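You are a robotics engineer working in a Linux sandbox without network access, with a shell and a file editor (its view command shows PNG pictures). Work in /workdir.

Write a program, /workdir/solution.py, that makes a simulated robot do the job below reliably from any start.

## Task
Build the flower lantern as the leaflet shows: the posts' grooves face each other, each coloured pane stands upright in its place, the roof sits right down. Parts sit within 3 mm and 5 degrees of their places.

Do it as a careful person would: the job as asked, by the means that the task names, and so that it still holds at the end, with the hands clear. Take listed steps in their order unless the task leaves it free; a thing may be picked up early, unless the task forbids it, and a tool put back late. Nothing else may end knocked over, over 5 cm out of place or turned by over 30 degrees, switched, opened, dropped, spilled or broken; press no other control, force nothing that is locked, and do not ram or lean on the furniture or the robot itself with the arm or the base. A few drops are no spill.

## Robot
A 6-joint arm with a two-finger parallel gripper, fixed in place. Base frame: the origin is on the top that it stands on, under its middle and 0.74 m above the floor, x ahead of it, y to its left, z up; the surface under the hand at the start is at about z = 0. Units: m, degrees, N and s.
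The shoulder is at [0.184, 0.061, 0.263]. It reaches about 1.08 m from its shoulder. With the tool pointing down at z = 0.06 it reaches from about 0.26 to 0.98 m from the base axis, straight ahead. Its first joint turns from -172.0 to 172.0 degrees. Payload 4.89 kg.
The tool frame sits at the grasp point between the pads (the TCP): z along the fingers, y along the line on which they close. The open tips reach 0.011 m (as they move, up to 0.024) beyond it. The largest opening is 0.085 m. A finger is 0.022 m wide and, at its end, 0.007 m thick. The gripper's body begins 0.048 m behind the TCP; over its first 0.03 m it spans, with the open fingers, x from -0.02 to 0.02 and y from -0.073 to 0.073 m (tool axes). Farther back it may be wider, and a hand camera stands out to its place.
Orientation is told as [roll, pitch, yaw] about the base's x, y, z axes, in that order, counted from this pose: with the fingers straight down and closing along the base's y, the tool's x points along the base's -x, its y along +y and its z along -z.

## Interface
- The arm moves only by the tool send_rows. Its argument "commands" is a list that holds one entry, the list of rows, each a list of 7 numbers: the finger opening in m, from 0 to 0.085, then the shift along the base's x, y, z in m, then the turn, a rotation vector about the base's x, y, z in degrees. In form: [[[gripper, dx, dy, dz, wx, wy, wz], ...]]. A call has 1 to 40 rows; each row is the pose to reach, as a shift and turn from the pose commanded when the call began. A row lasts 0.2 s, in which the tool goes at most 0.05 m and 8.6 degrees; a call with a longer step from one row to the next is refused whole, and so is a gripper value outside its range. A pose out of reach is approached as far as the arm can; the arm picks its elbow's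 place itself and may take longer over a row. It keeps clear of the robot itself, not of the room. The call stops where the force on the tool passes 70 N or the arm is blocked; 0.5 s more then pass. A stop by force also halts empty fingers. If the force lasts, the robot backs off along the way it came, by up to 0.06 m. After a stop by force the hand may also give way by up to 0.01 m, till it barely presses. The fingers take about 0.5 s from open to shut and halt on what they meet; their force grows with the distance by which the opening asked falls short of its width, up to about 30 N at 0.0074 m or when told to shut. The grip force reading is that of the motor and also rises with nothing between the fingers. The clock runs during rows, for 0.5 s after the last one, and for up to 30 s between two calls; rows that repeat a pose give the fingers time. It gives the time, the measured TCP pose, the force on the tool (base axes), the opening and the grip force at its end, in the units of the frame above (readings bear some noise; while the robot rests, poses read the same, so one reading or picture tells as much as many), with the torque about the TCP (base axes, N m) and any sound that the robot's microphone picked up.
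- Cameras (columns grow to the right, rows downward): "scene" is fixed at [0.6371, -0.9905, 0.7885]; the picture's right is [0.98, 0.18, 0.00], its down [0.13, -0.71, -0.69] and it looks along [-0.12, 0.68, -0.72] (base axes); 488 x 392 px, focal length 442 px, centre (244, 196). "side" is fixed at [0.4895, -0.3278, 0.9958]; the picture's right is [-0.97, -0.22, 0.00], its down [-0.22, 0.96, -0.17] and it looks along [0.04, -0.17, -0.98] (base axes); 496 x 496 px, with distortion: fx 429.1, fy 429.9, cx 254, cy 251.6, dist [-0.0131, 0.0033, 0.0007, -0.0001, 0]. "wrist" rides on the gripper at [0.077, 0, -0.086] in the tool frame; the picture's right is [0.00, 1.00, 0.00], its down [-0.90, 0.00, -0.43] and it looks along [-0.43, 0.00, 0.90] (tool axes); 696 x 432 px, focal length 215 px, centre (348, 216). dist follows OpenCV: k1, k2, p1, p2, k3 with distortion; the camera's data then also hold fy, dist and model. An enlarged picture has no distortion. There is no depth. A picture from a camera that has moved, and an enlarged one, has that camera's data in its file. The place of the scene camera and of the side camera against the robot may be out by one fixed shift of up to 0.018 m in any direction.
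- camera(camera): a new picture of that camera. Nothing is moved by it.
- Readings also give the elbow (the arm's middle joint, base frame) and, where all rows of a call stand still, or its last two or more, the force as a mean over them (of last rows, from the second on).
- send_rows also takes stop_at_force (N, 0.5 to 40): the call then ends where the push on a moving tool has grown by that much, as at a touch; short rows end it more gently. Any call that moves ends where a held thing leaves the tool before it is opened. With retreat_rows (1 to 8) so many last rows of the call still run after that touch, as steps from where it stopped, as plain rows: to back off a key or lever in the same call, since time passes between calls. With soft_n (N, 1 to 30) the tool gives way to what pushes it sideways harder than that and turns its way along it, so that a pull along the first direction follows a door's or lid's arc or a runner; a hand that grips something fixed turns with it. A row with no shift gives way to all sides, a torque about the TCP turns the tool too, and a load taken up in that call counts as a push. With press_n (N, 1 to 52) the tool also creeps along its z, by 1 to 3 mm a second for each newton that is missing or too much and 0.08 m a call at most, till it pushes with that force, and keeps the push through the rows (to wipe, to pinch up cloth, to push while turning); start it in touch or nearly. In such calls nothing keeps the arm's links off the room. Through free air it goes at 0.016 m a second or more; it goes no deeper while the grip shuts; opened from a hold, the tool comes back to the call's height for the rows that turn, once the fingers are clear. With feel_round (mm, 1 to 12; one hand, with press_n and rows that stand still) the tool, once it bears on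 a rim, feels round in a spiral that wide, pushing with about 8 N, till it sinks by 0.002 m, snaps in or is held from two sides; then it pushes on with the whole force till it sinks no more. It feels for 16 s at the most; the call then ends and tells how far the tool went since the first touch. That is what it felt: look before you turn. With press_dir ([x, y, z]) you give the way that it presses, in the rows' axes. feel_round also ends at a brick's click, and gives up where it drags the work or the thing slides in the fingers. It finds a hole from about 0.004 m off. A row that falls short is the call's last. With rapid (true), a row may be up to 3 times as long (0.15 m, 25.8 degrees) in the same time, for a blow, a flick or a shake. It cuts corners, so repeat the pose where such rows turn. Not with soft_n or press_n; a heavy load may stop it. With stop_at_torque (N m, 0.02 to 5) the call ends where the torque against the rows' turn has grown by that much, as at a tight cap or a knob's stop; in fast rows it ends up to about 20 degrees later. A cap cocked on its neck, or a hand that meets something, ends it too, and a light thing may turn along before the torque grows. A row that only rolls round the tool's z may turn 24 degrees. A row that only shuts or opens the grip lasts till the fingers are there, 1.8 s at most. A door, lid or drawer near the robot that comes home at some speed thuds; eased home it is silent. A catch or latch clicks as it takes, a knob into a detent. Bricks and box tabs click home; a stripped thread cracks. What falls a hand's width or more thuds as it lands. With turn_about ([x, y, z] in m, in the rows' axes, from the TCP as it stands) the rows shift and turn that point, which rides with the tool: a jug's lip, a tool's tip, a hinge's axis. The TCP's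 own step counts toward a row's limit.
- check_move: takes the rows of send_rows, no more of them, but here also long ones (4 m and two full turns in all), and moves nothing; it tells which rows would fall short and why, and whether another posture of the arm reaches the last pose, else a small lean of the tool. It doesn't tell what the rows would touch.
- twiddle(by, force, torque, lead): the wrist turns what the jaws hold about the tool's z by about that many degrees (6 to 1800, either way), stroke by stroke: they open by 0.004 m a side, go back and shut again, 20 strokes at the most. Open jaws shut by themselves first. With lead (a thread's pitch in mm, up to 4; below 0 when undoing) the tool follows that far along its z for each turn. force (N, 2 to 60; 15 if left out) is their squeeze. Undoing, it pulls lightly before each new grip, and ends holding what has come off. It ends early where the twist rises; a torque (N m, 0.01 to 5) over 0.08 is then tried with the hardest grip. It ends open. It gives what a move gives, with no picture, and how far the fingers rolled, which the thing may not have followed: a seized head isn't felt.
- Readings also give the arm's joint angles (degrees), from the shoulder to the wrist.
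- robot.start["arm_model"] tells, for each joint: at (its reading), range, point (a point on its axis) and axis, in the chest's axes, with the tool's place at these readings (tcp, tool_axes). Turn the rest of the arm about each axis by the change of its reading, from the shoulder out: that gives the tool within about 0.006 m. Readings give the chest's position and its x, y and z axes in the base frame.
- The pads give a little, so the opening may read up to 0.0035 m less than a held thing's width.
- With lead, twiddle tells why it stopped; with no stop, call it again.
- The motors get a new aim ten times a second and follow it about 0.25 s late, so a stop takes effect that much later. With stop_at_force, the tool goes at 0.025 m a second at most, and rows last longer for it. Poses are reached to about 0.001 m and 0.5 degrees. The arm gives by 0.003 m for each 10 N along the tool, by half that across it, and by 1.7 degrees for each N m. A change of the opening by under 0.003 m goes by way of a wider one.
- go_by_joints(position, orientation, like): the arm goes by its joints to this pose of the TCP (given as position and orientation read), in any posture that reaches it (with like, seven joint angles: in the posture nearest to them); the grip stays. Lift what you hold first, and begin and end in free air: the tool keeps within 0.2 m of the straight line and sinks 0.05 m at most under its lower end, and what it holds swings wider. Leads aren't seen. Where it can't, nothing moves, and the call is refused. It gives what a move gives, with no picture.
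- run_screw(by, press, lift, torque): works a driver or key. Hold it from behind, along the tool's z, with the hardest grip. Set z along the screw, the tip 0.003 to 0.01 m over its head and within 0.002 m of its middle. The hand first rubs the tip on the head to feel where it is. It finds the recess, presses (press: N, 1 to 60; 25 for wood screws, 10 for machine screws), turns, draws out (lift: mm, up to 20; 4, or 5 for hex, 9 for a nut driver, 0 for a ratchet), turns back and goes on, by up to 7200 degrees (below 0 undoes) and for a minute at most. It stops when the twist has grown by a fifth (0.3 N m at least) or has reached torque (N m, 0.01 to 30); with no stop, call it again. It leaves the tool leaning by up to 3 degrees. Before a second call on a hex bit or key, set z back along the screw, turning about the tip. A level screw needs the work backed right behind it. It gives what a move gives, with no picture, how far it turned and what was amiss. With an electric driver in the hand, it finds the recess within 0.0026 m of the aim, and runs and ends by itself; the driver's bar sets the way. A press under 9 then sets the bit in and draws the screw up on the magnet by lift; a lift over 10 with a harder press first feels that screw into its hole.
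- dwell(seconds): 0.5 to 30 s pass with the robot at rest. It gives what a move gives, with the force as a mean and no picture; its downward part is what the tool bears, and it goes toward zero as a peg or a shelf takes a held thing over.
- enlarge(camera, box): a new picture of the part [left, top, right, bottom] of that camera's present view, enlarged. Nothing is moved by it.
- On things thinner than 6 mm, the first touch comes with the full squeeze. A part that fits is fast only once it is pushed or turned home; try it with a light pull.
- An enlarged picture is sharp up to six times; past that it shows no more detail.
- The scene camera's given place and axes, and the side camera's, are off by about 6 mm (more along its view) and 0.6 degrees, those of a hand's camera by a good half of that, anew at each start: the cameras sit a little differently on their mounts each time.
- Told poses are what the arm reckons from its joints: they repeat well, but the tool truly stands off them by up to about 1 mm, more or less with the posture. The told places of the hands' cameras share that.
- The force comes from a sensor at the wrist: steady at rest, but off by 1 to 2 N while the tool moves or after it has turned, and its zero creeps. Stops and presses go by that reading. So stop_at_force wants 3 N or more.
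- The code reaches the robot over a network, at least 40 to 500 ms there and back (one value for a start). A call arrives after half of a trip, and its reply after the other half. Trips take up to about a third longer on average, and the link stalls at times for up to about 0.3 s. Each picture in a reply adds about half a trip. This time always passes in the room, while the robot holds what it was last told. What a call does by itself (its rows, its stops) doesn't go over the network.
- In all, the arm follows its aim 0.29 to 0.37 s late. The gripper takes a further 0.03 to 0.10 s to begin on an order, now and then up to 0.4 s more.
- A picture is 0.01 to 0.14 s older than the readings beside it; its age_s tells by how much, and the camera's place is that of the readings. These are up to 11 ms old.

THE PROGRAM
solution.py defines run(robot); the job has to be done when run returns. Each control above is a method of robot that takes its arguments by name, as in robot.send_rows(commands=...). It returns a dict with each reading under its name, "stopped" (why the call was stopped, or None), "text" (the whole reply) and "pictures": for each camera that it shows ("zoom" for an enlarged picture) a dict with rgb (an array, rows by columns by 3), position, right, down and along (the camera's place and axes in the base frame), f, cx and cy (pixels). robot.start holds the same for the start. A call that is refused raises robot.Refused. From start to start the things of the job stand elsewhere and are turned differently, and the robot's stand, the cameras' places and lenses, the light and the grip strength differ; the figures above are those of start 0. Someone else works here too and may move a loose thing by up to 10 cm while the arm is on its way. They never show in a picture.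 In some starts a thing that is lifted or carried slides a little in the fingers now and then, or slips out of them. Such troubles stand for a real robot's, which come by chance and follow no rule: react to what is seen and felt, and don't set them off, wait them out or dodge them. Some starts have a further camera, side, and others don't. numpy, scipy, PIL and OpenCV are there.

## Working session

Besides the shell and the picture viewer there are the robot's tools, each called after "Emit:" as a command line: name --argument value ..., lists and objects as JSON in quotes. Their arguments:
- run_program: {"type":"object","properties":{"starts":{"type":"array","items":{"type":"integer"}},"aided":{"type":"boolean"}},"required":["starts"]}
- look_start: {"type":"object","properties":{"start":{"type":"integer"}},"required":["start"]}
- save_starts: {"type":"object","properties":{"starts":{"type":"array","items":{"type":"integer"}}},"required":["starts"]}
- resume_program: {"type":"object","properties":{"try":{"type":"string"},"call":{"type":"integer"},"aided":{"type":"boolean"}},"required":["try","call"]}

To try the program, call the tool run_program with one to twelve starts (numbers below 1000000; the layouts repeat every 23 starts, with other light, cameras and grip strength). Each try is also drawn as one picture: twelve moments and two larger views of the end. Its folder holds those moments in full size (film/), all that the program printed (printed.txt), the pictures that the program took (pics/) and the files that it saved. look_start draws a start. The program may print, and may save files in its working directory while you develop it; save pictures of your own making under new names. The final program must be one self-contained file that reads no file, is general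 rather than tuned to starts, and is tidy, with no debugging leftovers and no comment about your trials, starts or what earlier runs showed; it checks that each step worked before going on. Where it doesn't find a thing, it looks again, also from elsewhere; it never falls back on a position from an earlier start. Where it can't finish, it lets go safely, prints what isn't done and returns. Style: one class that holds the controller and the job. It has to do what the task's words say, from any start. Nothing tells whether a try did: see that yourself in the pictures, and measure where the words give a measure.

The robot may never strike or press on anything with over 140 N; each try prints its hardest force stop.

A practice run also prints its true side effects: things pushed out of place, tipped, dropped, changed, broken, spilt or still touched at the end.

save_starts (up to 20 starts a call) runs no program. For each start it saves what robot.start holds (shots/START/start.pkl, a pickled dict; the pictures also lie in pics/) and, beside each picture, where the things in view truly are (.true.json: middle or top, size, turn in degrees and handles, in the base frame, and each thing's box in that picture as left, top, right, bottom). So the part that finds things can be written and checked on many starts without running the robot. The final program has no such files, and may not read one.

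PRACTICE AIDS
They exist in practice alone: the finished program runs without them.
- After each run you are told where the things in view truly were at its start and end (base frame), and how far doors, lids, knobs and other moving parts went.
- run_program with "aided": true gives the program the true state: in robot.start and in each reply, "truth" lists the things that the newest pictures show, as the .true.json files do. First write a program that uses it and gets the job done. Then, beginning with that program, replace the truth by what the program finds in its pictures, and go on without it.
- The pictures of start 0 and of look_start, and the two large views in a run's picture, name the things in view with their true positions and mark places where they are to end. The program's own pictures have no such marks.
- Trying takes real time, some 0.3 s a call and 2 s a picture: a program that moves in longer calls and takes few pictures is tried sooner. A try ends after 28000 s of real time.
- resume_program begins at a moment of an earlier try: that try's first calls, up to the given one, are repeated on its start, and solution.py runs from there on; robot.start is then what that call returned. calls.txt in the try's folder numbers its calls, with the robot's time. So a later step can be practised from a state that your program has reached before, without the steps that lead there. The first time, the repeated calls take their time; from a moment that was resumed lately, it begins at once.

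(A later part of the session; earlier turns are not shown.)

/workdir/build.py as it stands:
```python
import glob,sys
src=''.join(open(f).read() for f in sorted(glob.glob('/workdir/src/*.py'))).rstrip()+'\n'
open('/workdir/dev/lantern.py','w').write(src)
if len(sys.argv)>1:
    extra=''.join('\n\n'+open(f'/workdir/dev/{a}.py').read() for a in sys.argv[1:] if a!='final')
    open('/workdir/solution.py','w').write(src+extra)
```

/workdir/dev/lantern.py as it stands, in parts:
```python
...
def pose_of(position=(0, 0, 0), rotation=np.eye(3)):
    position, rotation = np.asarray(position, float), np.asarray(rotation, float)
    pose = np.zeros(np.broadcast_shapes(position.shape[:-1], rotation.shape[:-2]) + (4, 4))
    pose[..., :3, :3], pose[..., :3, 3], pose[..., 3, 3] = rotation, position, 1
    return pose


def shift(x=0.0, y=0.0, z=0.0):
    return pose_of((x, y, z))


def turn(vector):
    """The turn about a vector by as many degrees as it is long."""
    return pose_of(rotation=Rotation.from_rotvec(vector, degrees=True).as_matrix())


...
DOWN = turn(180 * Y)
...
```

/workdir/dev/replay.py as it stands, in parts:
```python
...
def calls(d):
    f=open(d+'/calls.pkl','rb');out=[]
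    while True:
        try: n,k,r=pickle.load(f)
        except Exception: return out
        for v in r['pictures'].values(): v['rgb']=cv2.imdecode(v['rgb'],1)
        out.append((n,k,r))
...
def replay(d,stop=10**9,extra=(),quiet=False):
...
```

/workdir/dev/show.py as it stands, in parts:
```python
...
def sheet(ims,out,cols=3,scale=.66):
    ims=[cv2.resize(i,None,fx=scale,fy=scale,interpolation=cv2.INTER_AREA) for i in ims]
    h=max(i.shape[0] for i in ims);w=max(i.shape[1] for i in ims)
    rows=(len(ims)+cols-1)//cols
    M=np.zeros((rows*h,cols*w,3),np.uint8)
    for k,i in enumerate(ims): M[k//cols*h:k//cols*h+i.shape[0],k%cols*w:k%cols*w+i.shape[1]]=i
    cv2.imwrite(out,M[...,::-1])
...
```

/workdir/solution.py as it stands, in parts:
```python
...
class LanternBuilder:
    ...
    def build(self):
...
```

View /tmp/a.png

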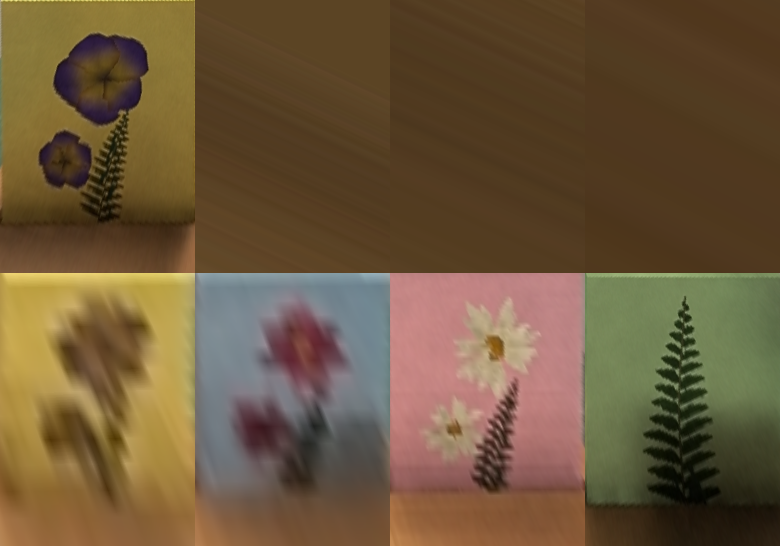

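Emit:
run_program --starts '[276,282,291,284,290,295,279,285,287,297,283,286]'

```text
start 276: the program ran to its end; ended at 546 s after 340 calls; force stops 0; side effects: lantern pane green is still touched; picture: runs/010_start276/film.png
truly, at the start (base frame, m): lantern post middle [0.371, -0.287, 0.08], turned 45.0 degrees; lantern post middle [0.413, -0.33, 0.08], turned -45.0 degrees; lantern post middle [0.416, -0.241, 0.08], turned -135.0 degrees; lantern post middle [0.459, -0.284, 0.08], turned 135.0 degrees; pink flower pane middle [0.752, -0.528, 0.067], turned -45.0 degrees; yellow flower pane middle [0.675, -0.605, 0.067], turned -45.0 degrees; green flower pane middle [0.791, -0.489, 0.067], turned -45.0 degrees; blue flower pane middle [0.713, -0.566, 0.067], turned -45.0 degrees; battery candle middle [0.517, -0.609, 0.024], turned 115.0 degrees; lantern roof middle [0.552, -0.24, 0.038], turned -45.0 degrees
truly, at the end (base frame, m): lantern post middle [0.562, -0.49, 0.095], turned 45.0 degrees; lantern post middle [0.501, -0.429, 0.095], turned -45.0 degrees; lantern post middle [0.562, -0.368, 0.095], turned -135.0 degrees; lantern post middle [0.622, -0.428, 0.095], turned 135.0 degrees; pink flower pane middle [0.752, -0.528, 0.067], turned -45.0 degrees; yellow flower pane middle [0.675, -0.605, 0.067], turned -45.0 degrees; green flower pane middle [0.592, -0.397, 0.216], turned -45.0 degrees; blue flower pane middle [0.713, -0.566, 0.067], turned -45.0 degrees; battery candle middle [0.561, -0.428, 0.067], turned 120.0 degrees; lantern roof middle [0.552, -0.24, 0.038], turned -45.0 degrees; lantern base middle [0.562, -0.429, 0.029], turned -45.0 degrees; lantern work board middle [0.6, -0.39, 0.017], turned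 -45.0 degrees; lantern leaflet middle [0.856, -0.251, 0.133], turned -45.0 degrees
candle: it is no longer where it was
green pane: it does not go into its place
Not done: the green pane could not be placed
cpu 19

start 282: the program ran to its end; ended at 304 s after 222 calls; force stops 0; side effects: lantern pane green is still touched; picture: runs/010_start282/film.png
truly, at the start (base frame, m): lantern post middle [0.371, -0.287, 0.08], turned 45.0 degrees; lantern post middle [0.413, -0.33, 0.08], turned -45.0 degrees; lantern post middle [0.416, -0.241, 0.08], turned -135.0 degrees; lantern post middle [0.459, -0.284, 0.08], turned 135.0 degrees; pink flower pane middle [0.752, -0.528, 0.067], turned -45.0 degrees; yellow flower pane middle [0.675, -0.605, 0.067], turned -45.0 degrees; green flower pane middle [0.791, -0.489, 0.067], turned -45.0 degrees; blue flower pane middle [0.713, -0.566, 0.067], turned -45.0 degrees; battery candle middle [0.787, -0.617, 0.033], turned 0.0 degrees; lantern roof middle [0.552, -0.24, 0.038], turned -45.0 degrees; lantern base middle [0.561, -0.429, 0.029], turned -45.0 degrees
truly, at the end (base frame, m): lantern post middle [0.561, -0.489, 0.095], turned 45.0 degrees; lantern post middle [0.5, -0.428, 0.095], turned -45.0 degrees; lantern post middle [0.561, -0.368, 0.095], turned -135.0 degrees; lantern post middle [0.622, -0.429, 0.095], turned 135.0 degrees; pink flower pane middle [0.752, -0.527, 0.067], turned -45.0 degrees; yellow flower pane middle [0.675, -0.605, 0.067], turned -45.0 degrees; green flower pane middle [0.594, -0.401, 0.22], turned -46.0 degrees; blue flower pane middle [0.714, -0.566, 0.067], turned -45.0 degrees; battery candle middle [0.562, -0.428, 0.067], turned -8.0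 degrees; lantern roof middle [0.552, -0.24, 0.038], turned -45.0 degrees; lantern base middle [0.561, -0.428, 0.029], turned -45.0 degrees; lantern work board middle [0.6, -0.39, 0.017], turned -45.0 degrees; lantern leaflet middle [0.777, -0.185, 0.133], turned -44.0 degrees
green pane: it does not go into its place
Not done: the green pane could not be placed
cpu 13

start 291: the program ran to its end; ended at 53 s after 29 calls; force stops 0; side effects: none; picture: runs/010_start291/film.png
truly, at the start (base frame, m): lantern post middle [0.3, -0.358, 0.08], turned 45.0 degrees; lantern post middle [0.342, -0.4, 0.08], turned -45.0 degrees; lantern post middle [0.346, -0.312, 0.08], turned -135.0 degrees; lantern post middle [0.388, -0.354, 0.08], turned 135.0 degrees; pink flower pane middle [0.682, -0.598, 0.067], turned -45.0 degrees; yellow flower pane middle [0.604, -0.676, 0.067], turned -45.0 degrees; green flower pane middle [0.721, -0.559, 0.067], turned -45.0 degrees; blue flower pane middle [0.643, -0.637, 0.067], turned -45.0 degrees; battery candle middle [0.684, -0.716, 0.033], turned 168.0 degrees; lantern roof middle [0.482, -0.31, 0.038], turned -45.0 degrees; lantern base middle [0.491, -0.499, 0.029], turned -45.0 degrees; lantern work board middle [0.53, -0.46, 0.017], turned -45.0 degrees
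truly, at the end (base frame, m): lantern post middle [0.3, -0.358, 0.08], turned 45.0 degrees; lantern post middle [0.342, -0.4, 0.08], turned -45.0 degrees; lantern post middle [0.346, -0.312, 0.08], turned -135.0 degrees; lantern post middle [0.388, -0.354, 0.08], turned 135.0 degrees; pink flower pane middle [0.682, -0.598, 0.067], turned -45.0 degrees; yellow flower pane middle [0.604, -0.676, 0.067], turned -45.0 degrees; green flower pane middle [0.721, -0.559, 0.067], turned -45.0 degrees; blue flower pane middle [0.643, -0.637, 0.067], turned -45.0 degrees; battery candle middle [0.684, -0.716, 0.033], turned 168.0 degrees; lantern roof middle [0.482, -0.31, 0.038], turned -45.0 degrees; lantern work board middle [0.53, -0.46, 0.017], turned -45.0 degrees; lantern base middle [0.491, -0.499, 0.029], turned -45.0 degrees; lantern leaflet middle [0.722, -0.269, 0.133], turned -45.0 degrees
Not done: there is no way to take hold of the candle
cpu 7

start 284: the program ran to its end; ended at 481 s after 289 calls; force stops 0; side effects: none; picture: runs/010_start284/film.png
truly, at the start (base frame, m): lantern post middle [0.335, -0.252, 0.08], turned 45.0 degrees; lantern post middle [0.378, -0.294, 0.08], turned -45.0 degrees; lantern post middle [0.381, -0.206, 0.08], turned -135.0 degrees; lantern post middle [0.424, -0.248, 0.08], turned 135.0 degrees; pink flower pane middle [0.717, -0.492, 0.067], turned -45.0 degrees; yellow flower pane middle [0.639, -0.57, 0.067], turned -45.0 degrees; green flower pane middle [0.756, -0.453, 0.067], turned -45.0 degrees; blue flower pane middle [0.678, -0.531, 0.067], turned -45.0 degrees; battery candle middle [0.609, -0.635, 0.028], turned 95.0 degrees; lantern roof middle [0.517, -0.204, 0.038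], turned -45.0 degrees
truly, at the end (base frame, m): lantern post middle [0.527, -0.454, 0.095], turned 45.0 degrees; lantern post middle [0.466, -0.393, 0.095], turned -45.0 degrees; lantern post middle [0.526, -0.332, 0.095], turned -135.0 degrees; lantern post middle [0.587, -0.393, 0.095], turned 135.0 degrees; pink flower pane middle [0.497, -0.424, 0.098], turned -45.0 degrees; yellow flower pane middle [0.557, -0.424, 0.098], turned -135.0 degrees; green flower pane middle [0.557, -0.363, 0.098], turned -45.0 degrees; blue flower pane middle [0.496, -0.363, 0.098], turned -135.0 degrees; battery candle middle [0.527, -0.393, 0.067], turned 101.0 degrees; lantern roof middle [0.527, -0.393, 0.182], turned -45.0 degrees; lantern base middle [0.526, -0.393, 0.029], turned -45.0 degrees; lantern work board middle [0.565, -0.354, 0.017], turned -45.0 degrees; lantern leaflet middle [0.744, -0.136, 0.133], turned -44.0 degrees
The lantern is built.
cpu 15

start 290: the program ran to its end; ended at 122 s after 79 calls; force stops 0; side effects: none; picture: runs/010_start290/film.png
truly, at the start (base frame, m): lantern post middle [0.371, -0.287, 0.08], turned 45.0 degrees; lantern post middle [0.413, -0.33, 0.08], turned -45.0 degrees; lantern post middle [0.416, -0.241, 0.08], turned -135.0 degrees; lantern post middle [0.459, -0.284, 0.08], turned 135.0 degrees; pink flower pane middle [0.752, -0.528, 0.067], turned -45.0 degrees; yellow flower pane middle [0.675, -0.605, 0.067], turned -45.0 degrees; green flower pane middle [0.791, -0.489, 0.067], turned -45.0 degrees; blue flower pane middle [0.713, -0.566, 0.067], turned -45.0 degrees; battery candle middle [0.374, -0.351, 0.033], turned -40.0 degrees; lantern roof middle [0.552, -0.24,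 0.038], turned -45.0 degrees; lantern base middle [0.561, -0.429, 0.029], turned -45.0 degrees; lantern work board middle [0.6, -0.39, 0.017], turned -45.0 degrees
truly, at the end (base frame, m): lantern post middle [0.371, -0.287, 0.08], turned 45.0 degrees; lantern post middle [0.413, -0.33, 0.08], turned -45.0 degrees; lantern post middle [0.416, -0.241, 0.08], turned -135.0 degrees; lantern post middle [0.459, -0.284, 0.08], turned 135.0 degrees; pink flower pane middle [0.752, -0.528, 0.067], turned -45.0 degrees; yellow flower pane middle [0.675, -0.605, 0.067], turned -45.0 degrees; green flower pane middle [0.791, -0.489, 0.067], turned -45.0 degrees; blue flower pane middle [0.713, -0.566, 0.067], turned -45.0 degrees; battery candle middle [0.374, -0.351, 0.033], turned -40.0 degrees; lantern roof middle [0.552, -0.24, 0.038], turned -45.0 degrees; lantern leaflet middle [0.767, -0.157, 0.133], turned -45.0 degrees; lantern work board middle [0.6, -0.39, 0.017], turned -45.0 degrees; lantern base middle [0.561, -0.429, 0.029], turned -45.0 degrees
Not done: the green pane is nowhere to be seen
cpu 12

start 295: the program ran to its end; ended at 273 s after 232 calls; force stops 0; side effects: lantern pane green is still touched; picture: runs/010_start295/film.png
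truly, at the start (base frame, m): lantern post middle [0.335, -0.393, 0.08], turned 45.0 degrees; lantern post middle [0.378, -0.436, 0.08], turned -45.0 degrees; lantern post middle [0.381, -0.347, 0.08], turned -135.0 degrees; lantern post middle [0.424, -0.39, 0.08], turned 135.0 degrees; pink flower pane middle [0.717, -0.634, 0.067], turned -45.0 degrees; yellow flower pane middle [0.639, -0.711, 0.067], turned -45.0 degrees; green flower pane middle [0.756, -0.595, 0.067], turned -45.0 degrees; blue flower pane middle [0.678, -0.672, 0.067], turned -45.0 degrees; battery candle middle [0.607, -0.598, 0.033], turned 139.0 degrees; lantern roof middle [0.517, -0.346, 0.038], turned -45.0 degrees
truly, at the end (base frame, m): lantern post middle [0.526, -0.595, 0.095], turned 45.0 degrees; lantern post middle [0.465, -0.534, 0.095], turned -45.0 degrees; lantern post middle [0.526, -0.474, 0.095], turned -135.0 degrees; lantern post middle [0.587, -0.535, 0.095], turned 135.0 degrees; pink flower pane middle [0.717, -0.634, 0.067], turned -45.0 degrees; yellow flower pane middle [0.639, -0.711, 0.067], turned -45.0 degrees; green flower pane middle [0.558, -0.506, 0.222], turned -45.0 degrees; blue flower pane middle [0.678, -0.672, 0.067], turned -45.0 degrees; battery candle middle [0.527, -0.535, 0.067], turned 125.0 degrees; lantern roof middle [0.517, -0.346, 0.038], turned -45.0 degrees; lantern base middle [0.526, -0.535, 0.029], turned -45.0 degrees; lantern work board middle [0.565, -0.496, 0.017], turned -45.0 degrees; lantern leaflet middle [0.759, -0.287, 0.133], turned -45.0 degrees
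green pane: it does not go into its place
Not done: the green pane could not be placed
cpu 13

start 279: the program ran to its end; ended at 434 s after 279 calls; force stops 0; side effects: none; picture: runs/010_start279/film.png
truly, at the start (base frame, m): lantern post middle [0.3, -0.358, 0.08], turned 45.0 degrees; lantern post middle [0.342, -0.4, 0.08], turned -45.0 degrees; lantern post middle [0.346, -0.312, 0.08], turned -135.0 degrees; lantern post middle [0.388, -0.354, 0.08], turned 135.0 degrees; pink flower pane middle [0.682, -0.598, 0.067], turned -45.0 degrees; yellow flower pane middle [0.604, -0.676, 0.067], turned -45.0 degrees; green flower pane middle [0.721, -0.559, 0.067], turned -45.0 degrees; blue flower pane middle [0.643, -0.637, 0.067], turned -45.0 degrees; battery candle middle [0.534, -0.663, 0.033], turned -76.0 degrees; lantern roof middle [0.482, -0.31, 0.038], turned -45.0 degrees
truly, at the end (base frame, m): lantern post middle [0.491, -0.56, 0.095], turned 45.0 degrees; lantern post middle [0.43, -0.499, 0.095], turned -45.0 degrees; lantern post middle [0.491, -0.438, 0.095], turned -135.0 degrees; lantern post middle [0.552, -0.499, 0.095], turned 135.0 degrees; pink flower pane middle [0.46, -0.53, 0.098], turned -45.0 degrees; yellow flower pane middle [0.521, -0.53, 0.098], turned -135.0 degrees; green flower pane middle [0.522, -0.469, 0.098], turned -45.0 degrees; blue flower pane middle [0.461, -0.469, 0.098], turned -135.0 degrees; battery candle middle [0.491, -0.499, 0.067], turned -92.0 degrees; lantern roof middle [0.491, -0.499, 0.182], turned -45.0 degrees; lantern base middle [0.491, -0.499, 0.029], turned -45.0 degrees; lantern work board middle [0.53, -0.46, 0.017], turned -45.0 degrees; lantern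 leaflet middle [0.742, -0.274, 0.133], turned -44.0 degrees
The lantern is built.
cpu 15

start 285: the program ran to its end; ended at 410 s after 293 calls; force stops 0; side effects: none; picture: runs/010_start285/film.png
truly, at the start (base frame, m): lantern post middle [0.3, -0.358, 0.08], turned 45.0 degrees; lantern post middle [0.342, -0.4, 0.08], turned -45.0 degrees; lantern post middle [0.346, -0.312, 0.08], turned -135.0 degrees; lantern post middle [0.388, -0.354, 0.08], turned 135.0 degrees; pink flower pane middle [0.682, -0.598, 0.067], turned -45.0 degrees; yellow flower pane middle [0.604, -0.676, 0.067], turned -45.0 degrees; green flower pane middle [0.721, -0.559, 0.067], turned -45.0 degrees; blue flower pane middle [0.643, -0.637, 0.067], turned -45.0 degrees; battery candle middle [0.63, -0.486, 0.033], turned 41.0 degrees; lantern roof middle [0.43, -0.263, 0.038], turned -33.0 degrees; lantern leaflet middle [0.729, -0.259, 0.133], turned -44.0 degrees; lantern base middle [0.491, -0.499, 0.029], turned -45.0 degrees; lantern work board middle [0.53, -0.46, 0.017], turned -45.0 degrees
truly, at the end (base frame, m): lantern post middle [0.491, -0.56, 0.095], turned 45.0 degrees; lantern post middle [0.43, -0.499, 0.095], turned -45.0 degrees; lantern post middle [0.491, -0.438, 0.095], turned -135.0 degrees; lantern post middle [0.552, -0.499, 0.095], turned 135.0 degrees; pink flower pane middle [0.46, -0.53, 0.098], turned -45.0 degrees; yellow flower pane middle [0.521, -0.529, 0.098], turned -135.0 degrees; green flower pane middle [0.522, -0.469, 0.098], turned -45.0 degrees; blue flower pane middle [0.461, -0.469, 0.098], turned -135.0 degrees; battery candle middle [0.491, -0.499, 0.067], turned 36.0 degrees; lantern roof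 middle [0.491, -0.499, 0.182], turned -45.0 degrees; lantern base middle [0.491, -0.499, 0.029], turned -45.0 degrees; lantern work board middle [0.53, -0.46, 0.017], turned -45.0 degrees; lantern leaflet middle [0.729, -0.259, 0.133], turned -44.0 degrees
The lantern is built.
cpu 15

start 287: the program ran to its end; ended at 225 s after 130 calls; force stops 0; side effects: none; picture: runs/010_start287/film.png
truly, at the start (base frame, m): lantern post middle [0.3, -0.429, 0.08], turned 45.0 degrees; lantern post middle [0.342, -0.471, 0.08], turned -45.0 degrees; lantern post middle [0.346, -0.383, 0.08], turned -135.0 degrees; lantern post middle [0.388, -0.425, 0.08], turned 135.0 degrees; pink flower pane middle [0.682, -0.669, 0.067], turned -45.0 degrees; yellow flower pane middle [0.604, -0.747, 0.067], turned -45.0 degrees; green flower pane middle [0.721, -0.63, 0.067], turned -45.0 degrees; blue flower pane middle [0.643, -0.708, 0.067], turned -45.0 degrees; battery candle middle [0.601, -0.622, 0.033], turned 147.0 degrees; lantern roof middle [0.445, -0.345, 0.038], turned 37.0 degrees
truly, at the end (base frame, m): lantern post middle [0.491, -0.631, 0.095], turned 45.0 degrees; lantern post middle [0.405, -0.539, 0.042], turned -45.0 degrees; lantern post middle [0.346, -0.383, 0.08], turned -135.0 degrees; lantern post middle [0.551, -0.57, 0.095], turned 135.0 degrees; pink flower pane middle [0.682, -0.669, 0.067], turned -45.0 degrees; yellow flower pane middle [0.604, -0.747, 0.067], turned -45.0 degrees; green flower pane middle [0.721, -0.63, 0.067], turned -45.0 degrees; blue flower pane middle [0.643, -0.708, 0.067], turned -45.0 degrees; battery candle middle [0.49, -0.571, 0.067], turned 153.0 degrees; lantern roof middle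 [0.445, -0.345, 0.038], turned 37.0 degrees; lantern base middle [0.491, -0.57, 0.029], turned -45.0 degrees; lantern work board middle [0.53, -0.531, 0.017], turned -45.0 degrees; lantern leaflet middle [0.702, -0.305, 0.133], turned -46.0 degrees
post: it slipped out of the fingers
Not done: there is no way to take hold of the post
cpu 11

start 297: the program ran to its end; ended at 415 s after 281 calls; force stops 0; side effects: none; picture: runs/010_start297/film.png
truly, at the start (base frame, m): lantern post middle [0.335, -0.252, 0.08], turned 45.0 degrees; lantern post middle [0.378, -0.294, 0.08], turned -45.0 degrees; lantern post middle [0.381, -0.206, 0.08], turned -135.0 degrees; lantern post middle [0.424, -0.248, 0.08], turned 135.0 degrees; pink flower pane middle [0.717, -0.492, 0.067], turned -45.0 degrees; yellow flower pane middle [0.639, -0.57, 0.067], turned -45.0 degrees; green flower pane middle [0.756, -0.453, 0.067], turned -45.0 degrees; blue flower pane middle [0.678, -0.531, 0.067], turned -45.0 degrees; battery candle middle [0.496, -0.565, 0.024], turned -136.0 degrees; lantern roof middle [0.474, -0.165, 0.038], turned -124.0 degrees; lantern leaflet middle [0.759, -0.155, 0.133], turned -44.0 degrees; lantern base middle [0.526, -0.393, 0.029], turned -45.0 degrees; lantern work board middle [0.565, -0.354, 0.017], turned -45.0 degrees
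truly, at the end (base frame, m): lantern post middle [0.526, -0.454, 0.095], turned 45.0 degrees; lantern post middle [0.465, -0.393, 0.095], turned -45.0 degrees; lantern post middle [0.526, -0.332, 0.095], turned -135.0 degrees; lantern post middle [0.587, -0.393, 0.095], turned 135.0 degrees; pink flower pane middle [0.496, -0.423, 0.098], turned -45.0 degrees; yellow flower pane middle [0.557, -0.424, 0.098], turned -135.0 degrees; green flower pane middle [0.557, -0.362, 0.098], turned -45.0 degrees; blue flower pane middle [0.496, -0.363, 0.098], turned -135.0 degrees; battery candle middle [0.526, -0.393, 0.067], turned -139.0 degrees; lantern roof middle [0.526, -0.393, 0.182], turned -135.0 degrees; lantern base middle [0.526, -0.393, 0.029], turned -45.0 degrees; lantern work board middle [0.565, -0.354, 0.017], turned -45.0 degrees; lantern leaflet middle [0.759, -0.155, 0.133], turned -44.0 degrees
The lantern is built.
cpu 15

start 283: the program ran to its end; ended at 443 s after 283 calls; force stops 0; side effects: lantern pane yellow is still touched; picture: runs/010_start283/film.png
truly, at the start (base frame, m): lantern post middle [0.264, -0.393, 0.08], turned 45.0 degrees; lantern post middle [0.307, -0.436, 0.08], turned -45.0 degrees; lantern post middle [0.31, -0.347, 0.08], turned -135.0 degrees; lantern post middle [0.353, -0.39, 0.08], turned 135.0 degrees; pink flower pane middle [0.646, -0.634, 0.067], turned -45.0 degrees; yellow flower pane middle [0.568, -0.711, 0.067], turned -45.0 degrees; green flower pane middle [0.685, -0.595, 0.067], turned -45.0 degrees; blue flower pane middle [0.607, -0.672, 0.067], turned -45.0 degrees; battery candle middle [0.6, -0.577, 0.033], turned -45.0 degrees; lantern roof middle [0.446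, -0.346, 0.038], turned -45.0 degrees
truly, at the end (base frame, m): lantern post middle [0.456, -0.595, 0.095], turned 45.0 degrees; lantern post middle [0.394, -0.535, 0.095], turned -45.0 degrees; lantern post middle [0.456, -0.474, 0.095], turned -135.0 degrees; lantern post middle [0.516, -0.535, 0.095], turned 136.0 degrees; pink flower pane middle [0.646, -0.634, 0.067], turned -45.0 degrees; yellow flower pane middle [0.483, -0.566, 0.219], turned -135.0 degrees; green flower pane middle [0.485, -0.504, 0.098], turned -45.0 degrees; blue flower pane middle [0.426, -0.504, 0.098], turned -135.0 degrees; battery candle middle [0.455, -0.535, 0.067], turned -37.0 degrees; lantern roof middle [0.446, -0.346, 0.038], turned -45.0 degrees; lantern base middle [0.455, -0.535, 0.029], turned -45.0 degrees; lantern work board middle [0.494, -0.496, 0.017], turned -45.0 degrees; lantern leaflet middle [0.706, -0.314, 0.133], turned -46.0 degrees
yellow pane: it does not go into its place
Not done: the yellow pane could not be placed
cpu 15

start 286: the program ran to its end; ended at 52 s after 30 calls; force stops 0; side effects: none; picture: runs/010_start286/film.png
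truly, at the start (base frame, m): lantern post middle [0.3, -0.429, 0.08], turned 45.0 degrees; lantern post middle [0.342, -0.471, 0.08], turned -45.0 degrees; lantern post middle [0.346, -0.383, 0.08], turned -135.0 degrees; lantern post middle [0.388, -0.425, 0.08], turned 135.0 degrees; pink flower pane middle [0.682, -0.669, 0.067], turned -45.0 degrees; yellow flower pane middle [0.604, -0.747, 0.067], turned -45.0 degrees; green flower pane middle [0.721, -0.63, 0.067], turned -45.0 degrees; blue flower pane middle [0.643, -0.708, 0.067], turned -45.0 degrees; battery candle middle [0.613, -0.459, 0.033], turned -11.0 degrees; lantern roof middle [0.482, -0.381, 0.038], turned -45.0 degrees; lantern leaflet middle [0.705, -0.319, 0.133], turned -43.0 degrees; lantern base middle [0.491, -0.57, 0.029], turned -45.0 degrees; lantern work board middle [0.53, -0.531, 0.017], turned -45.0 degrees
truly, at the end (base frame, m): lantern post middle [0.3, -0.429, 0.08], turned 45.0 degrees; lantern post middle [0.342, -0.471, 0.08], turned -45.0 degrees; lantern post middle [0.346, -0.383, 0.08], turned -135.0 degrees; lantern post middle [0.388, -0.425, 0.08], turned 135.0 degrees; pink flower pane middle [0.682, -0.669, 0.067], turned -45.0 degrees; yellow flower pane middle [0.604, -0.747, 0.067], turned -45.0 degrees; green flower pane middle [0.721, -0.63, 0.067], turned -45.0 degrees; blue flower pane middle [0.643, -0.708, 0.067], turned -45.0 degrees; battery candle middle [0.613, -0.459, 0.033], turned -11.0 degrees; lantern roof middle [0.482, -0.381, 0.038], turned -45.0 degrees; lantern leaflet middle [0.705, -0.319, 0.133], turned -43.0 degrees; lantern work board middle [0.53, -0.531, 0.017], turned -45.0 degrees; lantern base middle [0.491, -0.57, 0.029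], turned -45.0 degrees
Not done: there is no way to take hold of the candle
cpu 7
```

```bash
cd /workdir
head -22 runs/010_start276/log.txt | cut -c1-200; tail -32 runs/010_start276/log.txt | cut -c1-200 | head -20
```

```text
#3 locate_board [ 601.7 -390.     0. ] [  0.   0. -45.] 
#9 calibrate mount [2.9 0.  2.6] [ 0.1 -0.  -0. ] board [ 600.5 -387.2   -0.4] [  0.1   0.  -45. ][0.6  0.65] 
#9 guesses base 3 [ -0.6 -55.2  44.1] [ -0.   -0.2 -90. ] | [ -0.6 -55.1  43.9] [ -0.   -0.2 -90. ] 
#9 guesses roof 3 [-140.1   71.6   24.1] [  0.   -0.2 -90. ] | [-140.1   71.7   23.9] [ 0.   0.2 90. ] 
#9 guesses candle 1 [  95.7 -213.8   14.8] [ -0.4   0.5 143.6] 
#23 calibrate mount [ 0.1 -2.4  0.9] [-0.   0.1  0. ] board [ 600.5 -389.3    0.2] [  0.1   0.1 -45. ][0.64 0.7  0.84] 
#23 recognise green pane True [204.8  64.9  66. ] [0.1 0.1 0. ] [0.75] 
#23 recognise blue pane True [204.7 -45.1  66.2] [-0.   0.1  0. ] [0.76] 
#23 recognise yellow pane True [204.7 -99.9  66.1] [-0.   0.  -0.1] [0.87] 
#23 recognise pink pane True [204.6   9.9  66.1] [ 0.   0.1 -0.1] [0.76] 
#23 recognise base True [ -0.2 -55.2  43.1] [  0.1   0.  -90. ] [0.83] 
#23 recognise post True [-175.5  -90.1   78.9] [-0.   0.1 -0.7] [0.73 0.73 0.63 0.58 0.69] 
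#23 recognise post True [-175.6  -25.3   78.9] [  0.1  -0.2 180. ] [0.52 0.52 0.58 0.7  0.66] 
#23 recognise post True [-235.2  -90.    78.8] [-0.  -0.1 90.2] [0.6  0.6  0.69 0.66 0.55] 
#23 recognise post True [-235.2  -25.1   78.9] [ -0.1   0.  -90. ] [0.58 0.58 0.48 0.58 0.68] 
#29 recognise candle True [  96.2 -213.8   15. ] [  0.   -0.1 143. ] [0.85] 
#29 plan candle cost 1.1 w 0.038 rooms [10.  4.] pick [  0.   0. -67.] to base [ 0.  0. 15.] [  0.   0. 150.] lean 0 
#31 still_there candle [  95.9 -214.    15. ] [ -0.  -0. 143.] [0.89 0.89] 
candle: it is no longer where it was
#43 guesses candle 1 [  -3.2 -207.8   15.8] [-0.9  0.  68.2] 
#49 recognise candle True [  -3.8 -207.8   15.1] [-0.1  0.  69.6] [0.84] 
#49 plan candle cost 1.1 w 0.038 rooms [10.  4.] pick [ -0.  -0. -65.] to base [ 0.  0. 15.] [ 0.  0. 75.] lean 0 
#252 plan green pane cost 0.0 w 0.003 rooms [10. 10.] pick [  0.  -0. -45.] to base [ 0.  43.  54.5] [0. 0. 0.] lean 0 
#254 still_there green pane [ -3.1 -12.1  97.1] [ 0.4 -0.2  0.3] [0.81 0.72] 
#256 still_there green pane [ -3.1 -12.   97.2] [ 0.3 -0.2  0.3] [0.82 0.85] 
#262 pick green pane w 0.0028 grip [ -0.   0. -45.] [0. 0. 0.] 
#265 check_hold [0.88 0.89] grip [  1.3  -0.1 -41.6] [ 0.1 -0.7  0.1] off [  2.3  -0.  147.3] [-0.  -1.2 -0. ] 
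#268 check_hold [0.89 0.89] grip [  1.4  -0.1 -41.3] [ 0.1 -0.8  0.1] off [  1.1   0.6 124.3] [-0.1 -0.5  0. ] 
   #272 stopped in row 12: the force on the tool changed by as much  [] [0.5908, -0.3974, 0.1431] 415.3
#274 check_hold [0.55 0.82] grip [  1.4  -0.1 -40.5] [ 0.1 -0.8  0.1] off [ 0.2 -0.3  5. ] [ 0.3 -0.1  0. ] 
   #275 stopped in row 3: the force on the tool changed by as much a [] [0.5907, -0.397, 0.1428] 418.1
#280 check_hold [0.85 0.88] grip [  1.3  -0.1 -41. ] [ 0.1 -0.7  0.1] off [ -0.6  -0.1 122.5] [-0.   0.2 -0.1] 
   #285 stopped in row 12: the force on the tool changed by as much  [] [0.592, -0.3969, 0.1431] 439.8
#287 check_hold [0.66 0.8 ] grip [  1.3   0.  -40.8] [ 0.1 -0.7  0. ] off [0.3 0.5 5.1] [ 0.   0.2 -0. ] 
   #288 stopped in row 3: the force on the tool changed by as much a [] [0.5918, -0.3965, 0.1429] 442.6
#293 check_hold [0.88 0.88] grip [  1.   -0.2 -41.2] [ 0.1 -0.6  0.1] off [ -0.6  -0.2 122.8] [0.2 0.4 0.5] 
   #296 stopped in row 12: the force on the tool changed by as much  [] [0.5919, -0.396, 0.143] 462.1
#298 check_hold [0.61 0.84] grip [  1.   -0.1 -40.9] [ 0.1 -0.6  0.1] off [-0.4  1.   4.8] [-0.2 -0.1  0.1] 
   #299 stopped in row 2: the force on the tool changed by as much a [] [0.5919, -0.3962, 0.143] 464.6
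#304 check_hold [0.88 0.87] grip [  1.3  -0.1 -41.4] [ 0.1 -0.8  0.1] off [  1.1   0.8 122.1] [-0.1 -0.3 -0.1] 
   #309 stopped in row 12: the force on the tool changed by as much  [] [0.5909, -0.3982, 0.1432] 486.3
#311 check_hold [0.57 0.78] grip [  1.2  -0.2 -40.6] [ 0.1 -0.8  0.1] off [ 0.6 -0.7  5.4] [ 0.1  0.1 -0.1] 
```

```bash
cd /workdir && grep -n "green pane\|sits_right\|check_hold" runs/010_start276/log.txt | sed -n 2,40p | cut -c1-170; cat > /tmp/t8.py <<'E'
import sys;sys.path.insert(0,'dev')
from show import *
from replay import *
ims=[]
for s in (276,282,295,283):
    c=calls(f'runs/010_start{s}')
    n=[int(l.split()[0][1:]) for l in open(f'runs/010_start{s}/log.txt') if 'check_hold' in l][-2]
    ims+=[c[n-1][2]['pictures']['zoom']['rgb']]
sheet(ims,'/tmp/a.png',2,1)
E
python /tmp/t8.py
```

```text
26:#62 check_hold [0.76 0.8 ] grip [  0.2  -0.3 -18. ] [ 0. -0. 90.] off [ 0.2  0.1 29.8] [ 0.  -0.3  0.1] 
27:#65 check_hold [0.77 0.8 ] grip [  0.1  -0.  -17.6] [ 0.  -0.1 90. ] off [ 0.5  0.3 10.1] [ 0.1 -0.2  0.1] 
30:#75 sits_right candle True [0.78 0.85] off [-0.7 -0.3 -0. ] [-0.1 -0.3 75.2] base [ -0.2 -55.2  43.4] [ 0.  -0.1 -0. ] 
35:#88 check_hold [0.77 0.82] grip [  0.5  -0.1 -56. ] [-0.3  0.  90. ] off [ 0.2 -0.8 41.6] [-0.4  0.4 -0.3] 
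36:#91 check_hold [0.74 0.8 ] grip [  0.6  -0.3 -55.7] [-0.4  0.  90.1] off [ 0.3 -0.5 21.2] [-0.5  0.4 -0.3] 
39:#101 sits_right post True [0.63 0.82] off [-0.1  0.1 -0.8] [0.1 0.1 0.3] base [ -0.3 -55.   43.6] [ 0.  -0.1  0. ] 
44:#112 check_hold [0.77 0.89] grip [ -0.1   0.1 -57.2] [ -0.1  -0.  180. ] off [-0.2 -0.1 40.6] [-0.1  0.2 -0.4] 
45:#115 check_hold [0.7 0.9] grip [ -0.   -0.4 -57.2] [ -0.    0.1 180. ] off [-0.4 -0.2 21. ] [-0.1  0.3 -0.5] 
48:#123 sits_right post True [0.69 0.8 ] off [ 0.  -0.1 -0.7] [-0.2  0.   0.1] base [ -0.3 -55.   43.6] [ 0.  -0.1  0.1] 
53:#136 check_hold [0.7  0.77] grip [  0.4  -0.3 -56.5] [-0.1 -0.1  0. ] off [-0.3  0.  41.2] [-0.1  0.3  0.3] 
54:#139 check_hold [0.65 0.77] grip [  0.5  -0.2 -56.5] [-0.1 -0.2  0. ] off [-0.7  0.1 21.3] [-0.2  0.3  0.3] 
57:#149 sits_right post True [0.71 0.81] off [ 0.2  0.1 -0.3] [-0.   0.2  0.1] base [ -0.4 -55.2  43.4] [ 0.  -0.1  0.1] 
62:#162 check_hold [0.66 0.82] grip [  0.   -0.4 -56.8] [ -0.1  -0.  -90. ] off [ 0.3 -0.1 41.1] [-0.3 -0.2 -0.3] 
63:#165 check_hold [0.65 0.82] grip [  0.4  -0.6 -57.1] [ -0.  -0. -90.] off [-0.3 -0.8 21. ] [-0.2 -0.2 -0.3] 
66:#175 sits_right post True [0.68 0.79] off [ 0.1  0.  -0.3] [-0.2  0.  -0.9] base [ -0.3 -55.1  43.2] [ 0.  -0.2  0.1] 
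67:#175 plan green pane cost 0.0 w 0.003 rooms [10. 10.] pick [  0.  -0. -45.] to base [ 0.  43.  54.5] [0. 0. 0.] lean 0 
68:#177 still_there green pane [204.5  64.8  65.8] [-0.1  0.3 -0.1] [0.86 0.84] 
69:#179 still_there green pane [204.2  64.7  65.7] [-0.   0.5 -0.1] [0.86 0.83] 
70:#185 pick green pane w 0.0028 grip [ -0.   0. -45.] [0. 0. 0.] 
71:#188 check_hold [0.41 0.88] grip [  0.   -0.3 -45.9] [-0.   0.1  0.2] off [  0.3   0.3 143.6] [ 0.1 -0.1  0.4] 
72:#191 check_hold [0.85 0.88] grip [ -0.3   0.  -44.8] [0.  0.3 0. ] off [ -1.3   0.5 125. ] [0.1 0.2 0.2] 
74:#197 check_hold [0.84 0.88] grip [ -0.3  -0.2 -45. ] [0.  0.3 0.1] off [  1.2   0.7 117.5] [-0.1 -0.4  0.3] 
75:#201 check_hold [0.86 0.88] grip [ -0.7  -0.  -44.5] [ 0.1  0.5 -0. ] off [ -1.   -0.7 124.3] [ 0.2  0.4 -0.4] 
77:#206 check_hold [0.83 0.88] grip [ -0.8  -0.  -44.5] [ 0.1  0.5 -0. ] off [  0.7   0.1 117.7] [-0.1 -0.1  0.1] 
78:#210 check_hold [0.85 0.88] grip [ -1.   -0.2 -44.7] [0.1 0.6 0. ] off [ -1.1  -0.1 123.4] [-0.1  0.1  0.2] 
80:#214 check_hold [0.83 0.88] grip [ -1.   -0.  -44.9] [ 0.1  0.6 -0.1] off [  1.2   1.7 117.5] [-0.1 -0.1  0.1] 
81:#218 check_hold [0.87 0.88] grip [ -1.2   0.1 -44.7] [ 0.1  0.7 -0.1] off [ -1.   -0.1 123.6] [-0.   0.2  0.1] 
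83:#223 check_hold [0.81 0.88] grip [ -1.1  -0.1 -44.3] [ 0.2  0.6 -0. ] off [  1.   -2.  117.8] [-0.  -0.   0.2] 
84:#227 check_hold [0.83 0.87] grip [ -1.4  -0.6 -44.7] [0.  0.8 0. ] off [ -1.    0.5 123.9] [-0.1  0.3  0.2] 
86:#233 check_hold [0.82 0.88] grip [ -1.4  -0.1 -45.2] [ 0.   0.8 -0.1] off [  3.    0.  116.9] [ 0.1 -0.3 -0.1] 
87:#237 check_hold [0.81 0.88] grip [ -1.6  -0.5 -44.5] [-0.1  1.  -0. ] off [ -0.7   0.5 124.5] [-0.1  0.7  0. ] 
89:#242 put green pane off [-2.4 -0.7  0.9] [-0.   0.4  0. ] 
90:#246 sits_right green pane False [0.78 0.78] off [-2.6 -0.  -0.4] [ 0.3 -0.2  0. ] base [ -0.3 -55.2  43.4] [ 0.  -0.1  0.1] 
91:#252 recognise green pane True [ -3.1 -11.9  97.1] [ 0.2 -0.2  0.2] [0.86] 
92:#252 plan green pane cost 0.0 w 0.003 rooms [10. 10.] pick [  0.  -0. -45.] to base [ 0.  43.  54.5] [0. 0. 0.] lean 0 
93:#254 still_there green pane [ -3.1 -12.1  97.1] [ 0.4 -0.2  0.3] [0.81 0.72] 
94:#256 still_there green pane [ -3.1 -12.   97.2] [ 0.3 -0.2  0.3] [0.82 0.85] 
95:#262 pick green pane w 0.0028 grip [ -0.   0. -45.] [0. 0. 0.] 
96:#265 check_hold [0.88 0.89] grip [  1.3  -0.1 -41.6] [ 0.1 -0.7  0.1] off [  2.3  -0.  147.3] [-0.  -1.2 -0. ] 
```

View /tmp/a.png

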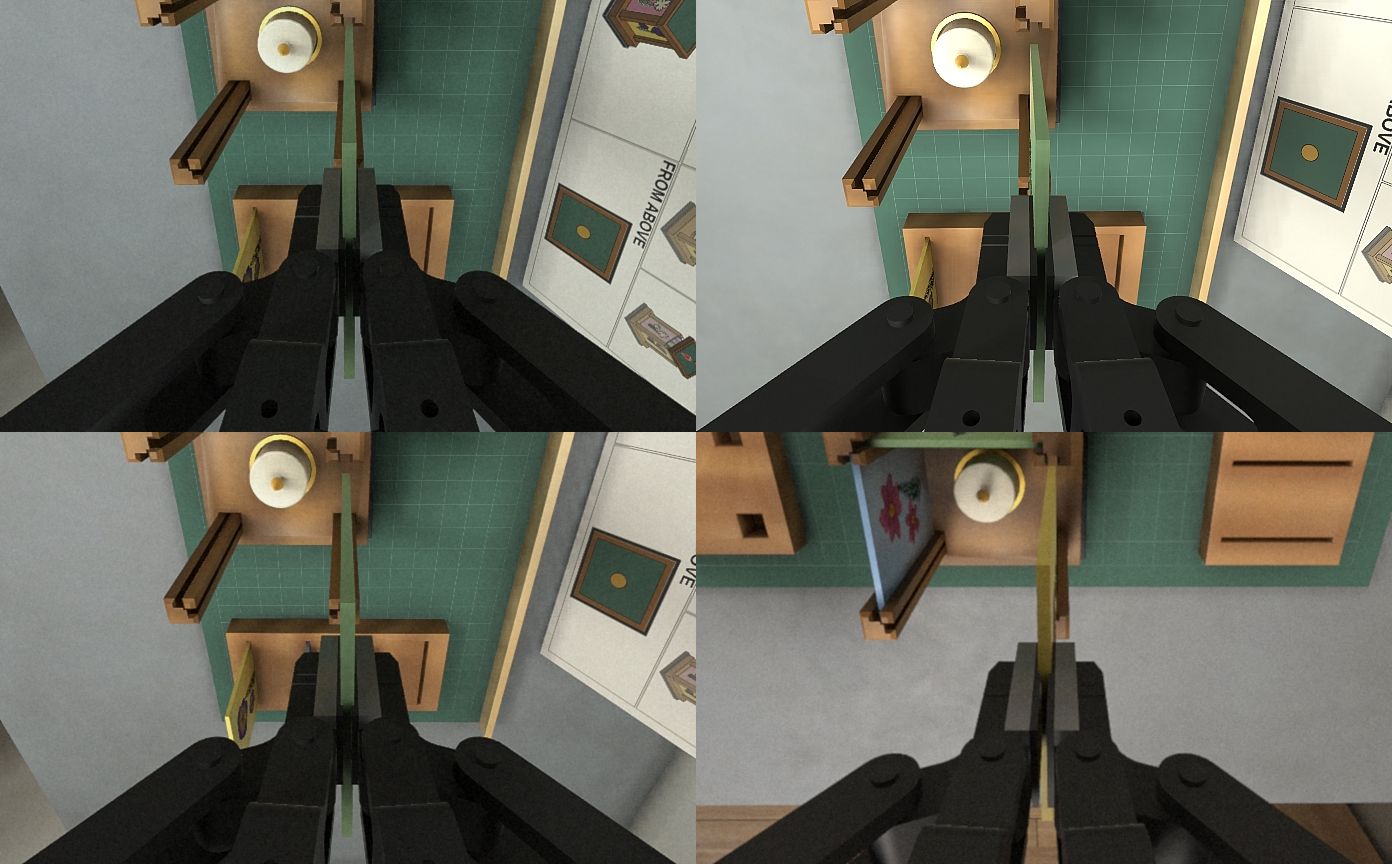

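```bash
cd /workdir && cat > /tmp/t9.py <<'E'
import sys;sys.path.insert(0,'dev')
from show import *
from replay import *
c=calls(sys.argv[1]);a,b=int(sys.argv[2]),int(sys.argv[3])
B=turn(45*Z)[:3,:3];ref=None
for n in range(a,b):
    name,kw,r=c[n]
    if name!='send_rows': continue
    T=pose_of(r['position'],Rotation.from_euler('xyz',r['orientation'],degrees=True).as_matrix())@DOWN
    rows=np.array(kw['commands'][0]);tip=(T@shift(z=.1))[:3,3]
    if ref is None: ref=np.r_[tip[:2],0]
    print(n,len(rows),'cmd',(B@rows[-1,1:4]*1e3).round(1),(B@rows[-1,4:]).round(2),'| tcp',(B@(T[:3,3]-ref)*1e3).round(1),'tip',(B@(tip-ref)*1e3).round(1)[:2],'F',(B@r['ft_force']).round(1),r['joint angles'][1:5],'STOP' if r['stopped'] else '')
E
python /tmp/t9.py runs/010_start276 186 213
```

```text
186 13 cmd [-205.5  -76.7  151.3] [ 0.09 -0.86  0.25] | tcp [ -0.3  -0.4 287.2] tip [0. 0.] F [0.4 0.5 0.9] [24.5, 0.0, 83.5, 108.2] 
189 5 cmd [ -0.3   0.6 -19.4] [ 0.02 -0.05 -0.22] | tcp [ -1.5  -0.4 267.5] tip [-1.1 -0. ] F [-0.3 -0.6  0.1] [25.2, 0.0, 85.5, 110.9] 
192 1 cmd [ 1.  -0.1 -1.6] [-0.11 -0.17 -0.15] | tcp [  0.2  -0.1 266.7] tip [0.6 0.3] F [-0.5 -0.8 -0.9] [25.4, 0.0, 85.2, 110.9] 
193 1 cmd [-0.3 -0.4 -1. ] [-0.11 -0.17  0.25] | tcp [ -0.6  -0.8 265.3] tip [ 0.5 -1. ] F [-0.2  0.4 -1.3] [25.2, 0.0, 85.9, 111.7] 
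194 1 cmd [0.3 0.2 0.2] [ 0.13  0.15 -0.15] | tcp [ -0.1  -0.1 265.6] tip [ 1.  -0.2] F [ 0.3  0.1 -0.2] [25.3, 0.0, 85.7, 111.7] 
195 20 cmd [  0.    0.  -78.8] [-0.  0. -0.] | tcp [  0.7   0.  260.2] tip [ 1.9 -0.2] F [0.6 0.4 1.5] [25.7, 0.0, 86.1, 112.4] STOP
198 2 cmd [0.  0.  6.5] [0. 0. 0.] | tcp [ -0.3  -1.1 266.7] tip [ 0.8 -1.3] F [ 0.1  0.  -0.7] [25.2, 0.0, 85.7, 111.5] 
199 1 cmd [-0.8 -0.7  0. ] [ 0.14  0.35 -0.27] | tcp [ -0.7  -1.6 266.6] tip [-0.4 -1.2] F [-0.5 -0.5  0.2] [25.3, 0.0, 85.4, 111.0] 
202 1 cmd [ 0.7  0.8 -1. ] [-0.17 -0.3   0.3 ] | tcp [  0.   -0.6 265.5] tip [ 0.4 -0.2] F [ 0.1  0.3 -0.5] [25.5, 0.0, 85.4, 111.1] 
203 1 cmd [ 0.1 -0.  -0.2] [-0.17 -0.3   0.3 ] | tcp [ -0.2  -0.5 265.2] tip [ 0.8 -0.7] F [ 0.1  0.4 -0.4] [25.3, 0.0, 85.8, 111.7] 
204 20 cmd [  0.    0.  -78.7] [-0. -0. -0.] | tcp [  0.9  -0.6 260.1] tip [ 2.1 -0.7] F [-0.1 -0.4  1.2] [25.7, 0.0, 86.1, 112.5] STOP
207 2 cmd [0.  0.  6.3] [0. 0. 0.] | tcp [  0.4  -0.6 265.9] tip [ 1.4 -0.8] F [-0.4 -0.4  0. ] [25.4, 0.0, 85.6, 111.5] 
208 1 cmd [-0.5 -0.   0. ] [ 0.1   0.09 -0.11] | tcp [ -0.8  -0.7 266. ] tip [ 0.2 -0.9] F [ 0.4  0.2 -0.5] [25.2, 0.0, 85.8, 111.7] 
211 1 cmd [ 1.   1.5 -0.3] [ 0.04 -0.08 -0.13] | tcp [  0.1   1.3 265.9] tip [1.2 1.1] F [-0.4  0.6 -0.2] [25.4, 0.0, 85.6, 111.6] 
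212 20 cmd [  0.    0.  -78.9] [-0.  0.  0.] | tcp [  1.3   0.9 260. ] tip [2.6 0.8] F [-0.4 -0.4  1.3] [25.7, 0.0, 86.0, 112.4] STOP
```

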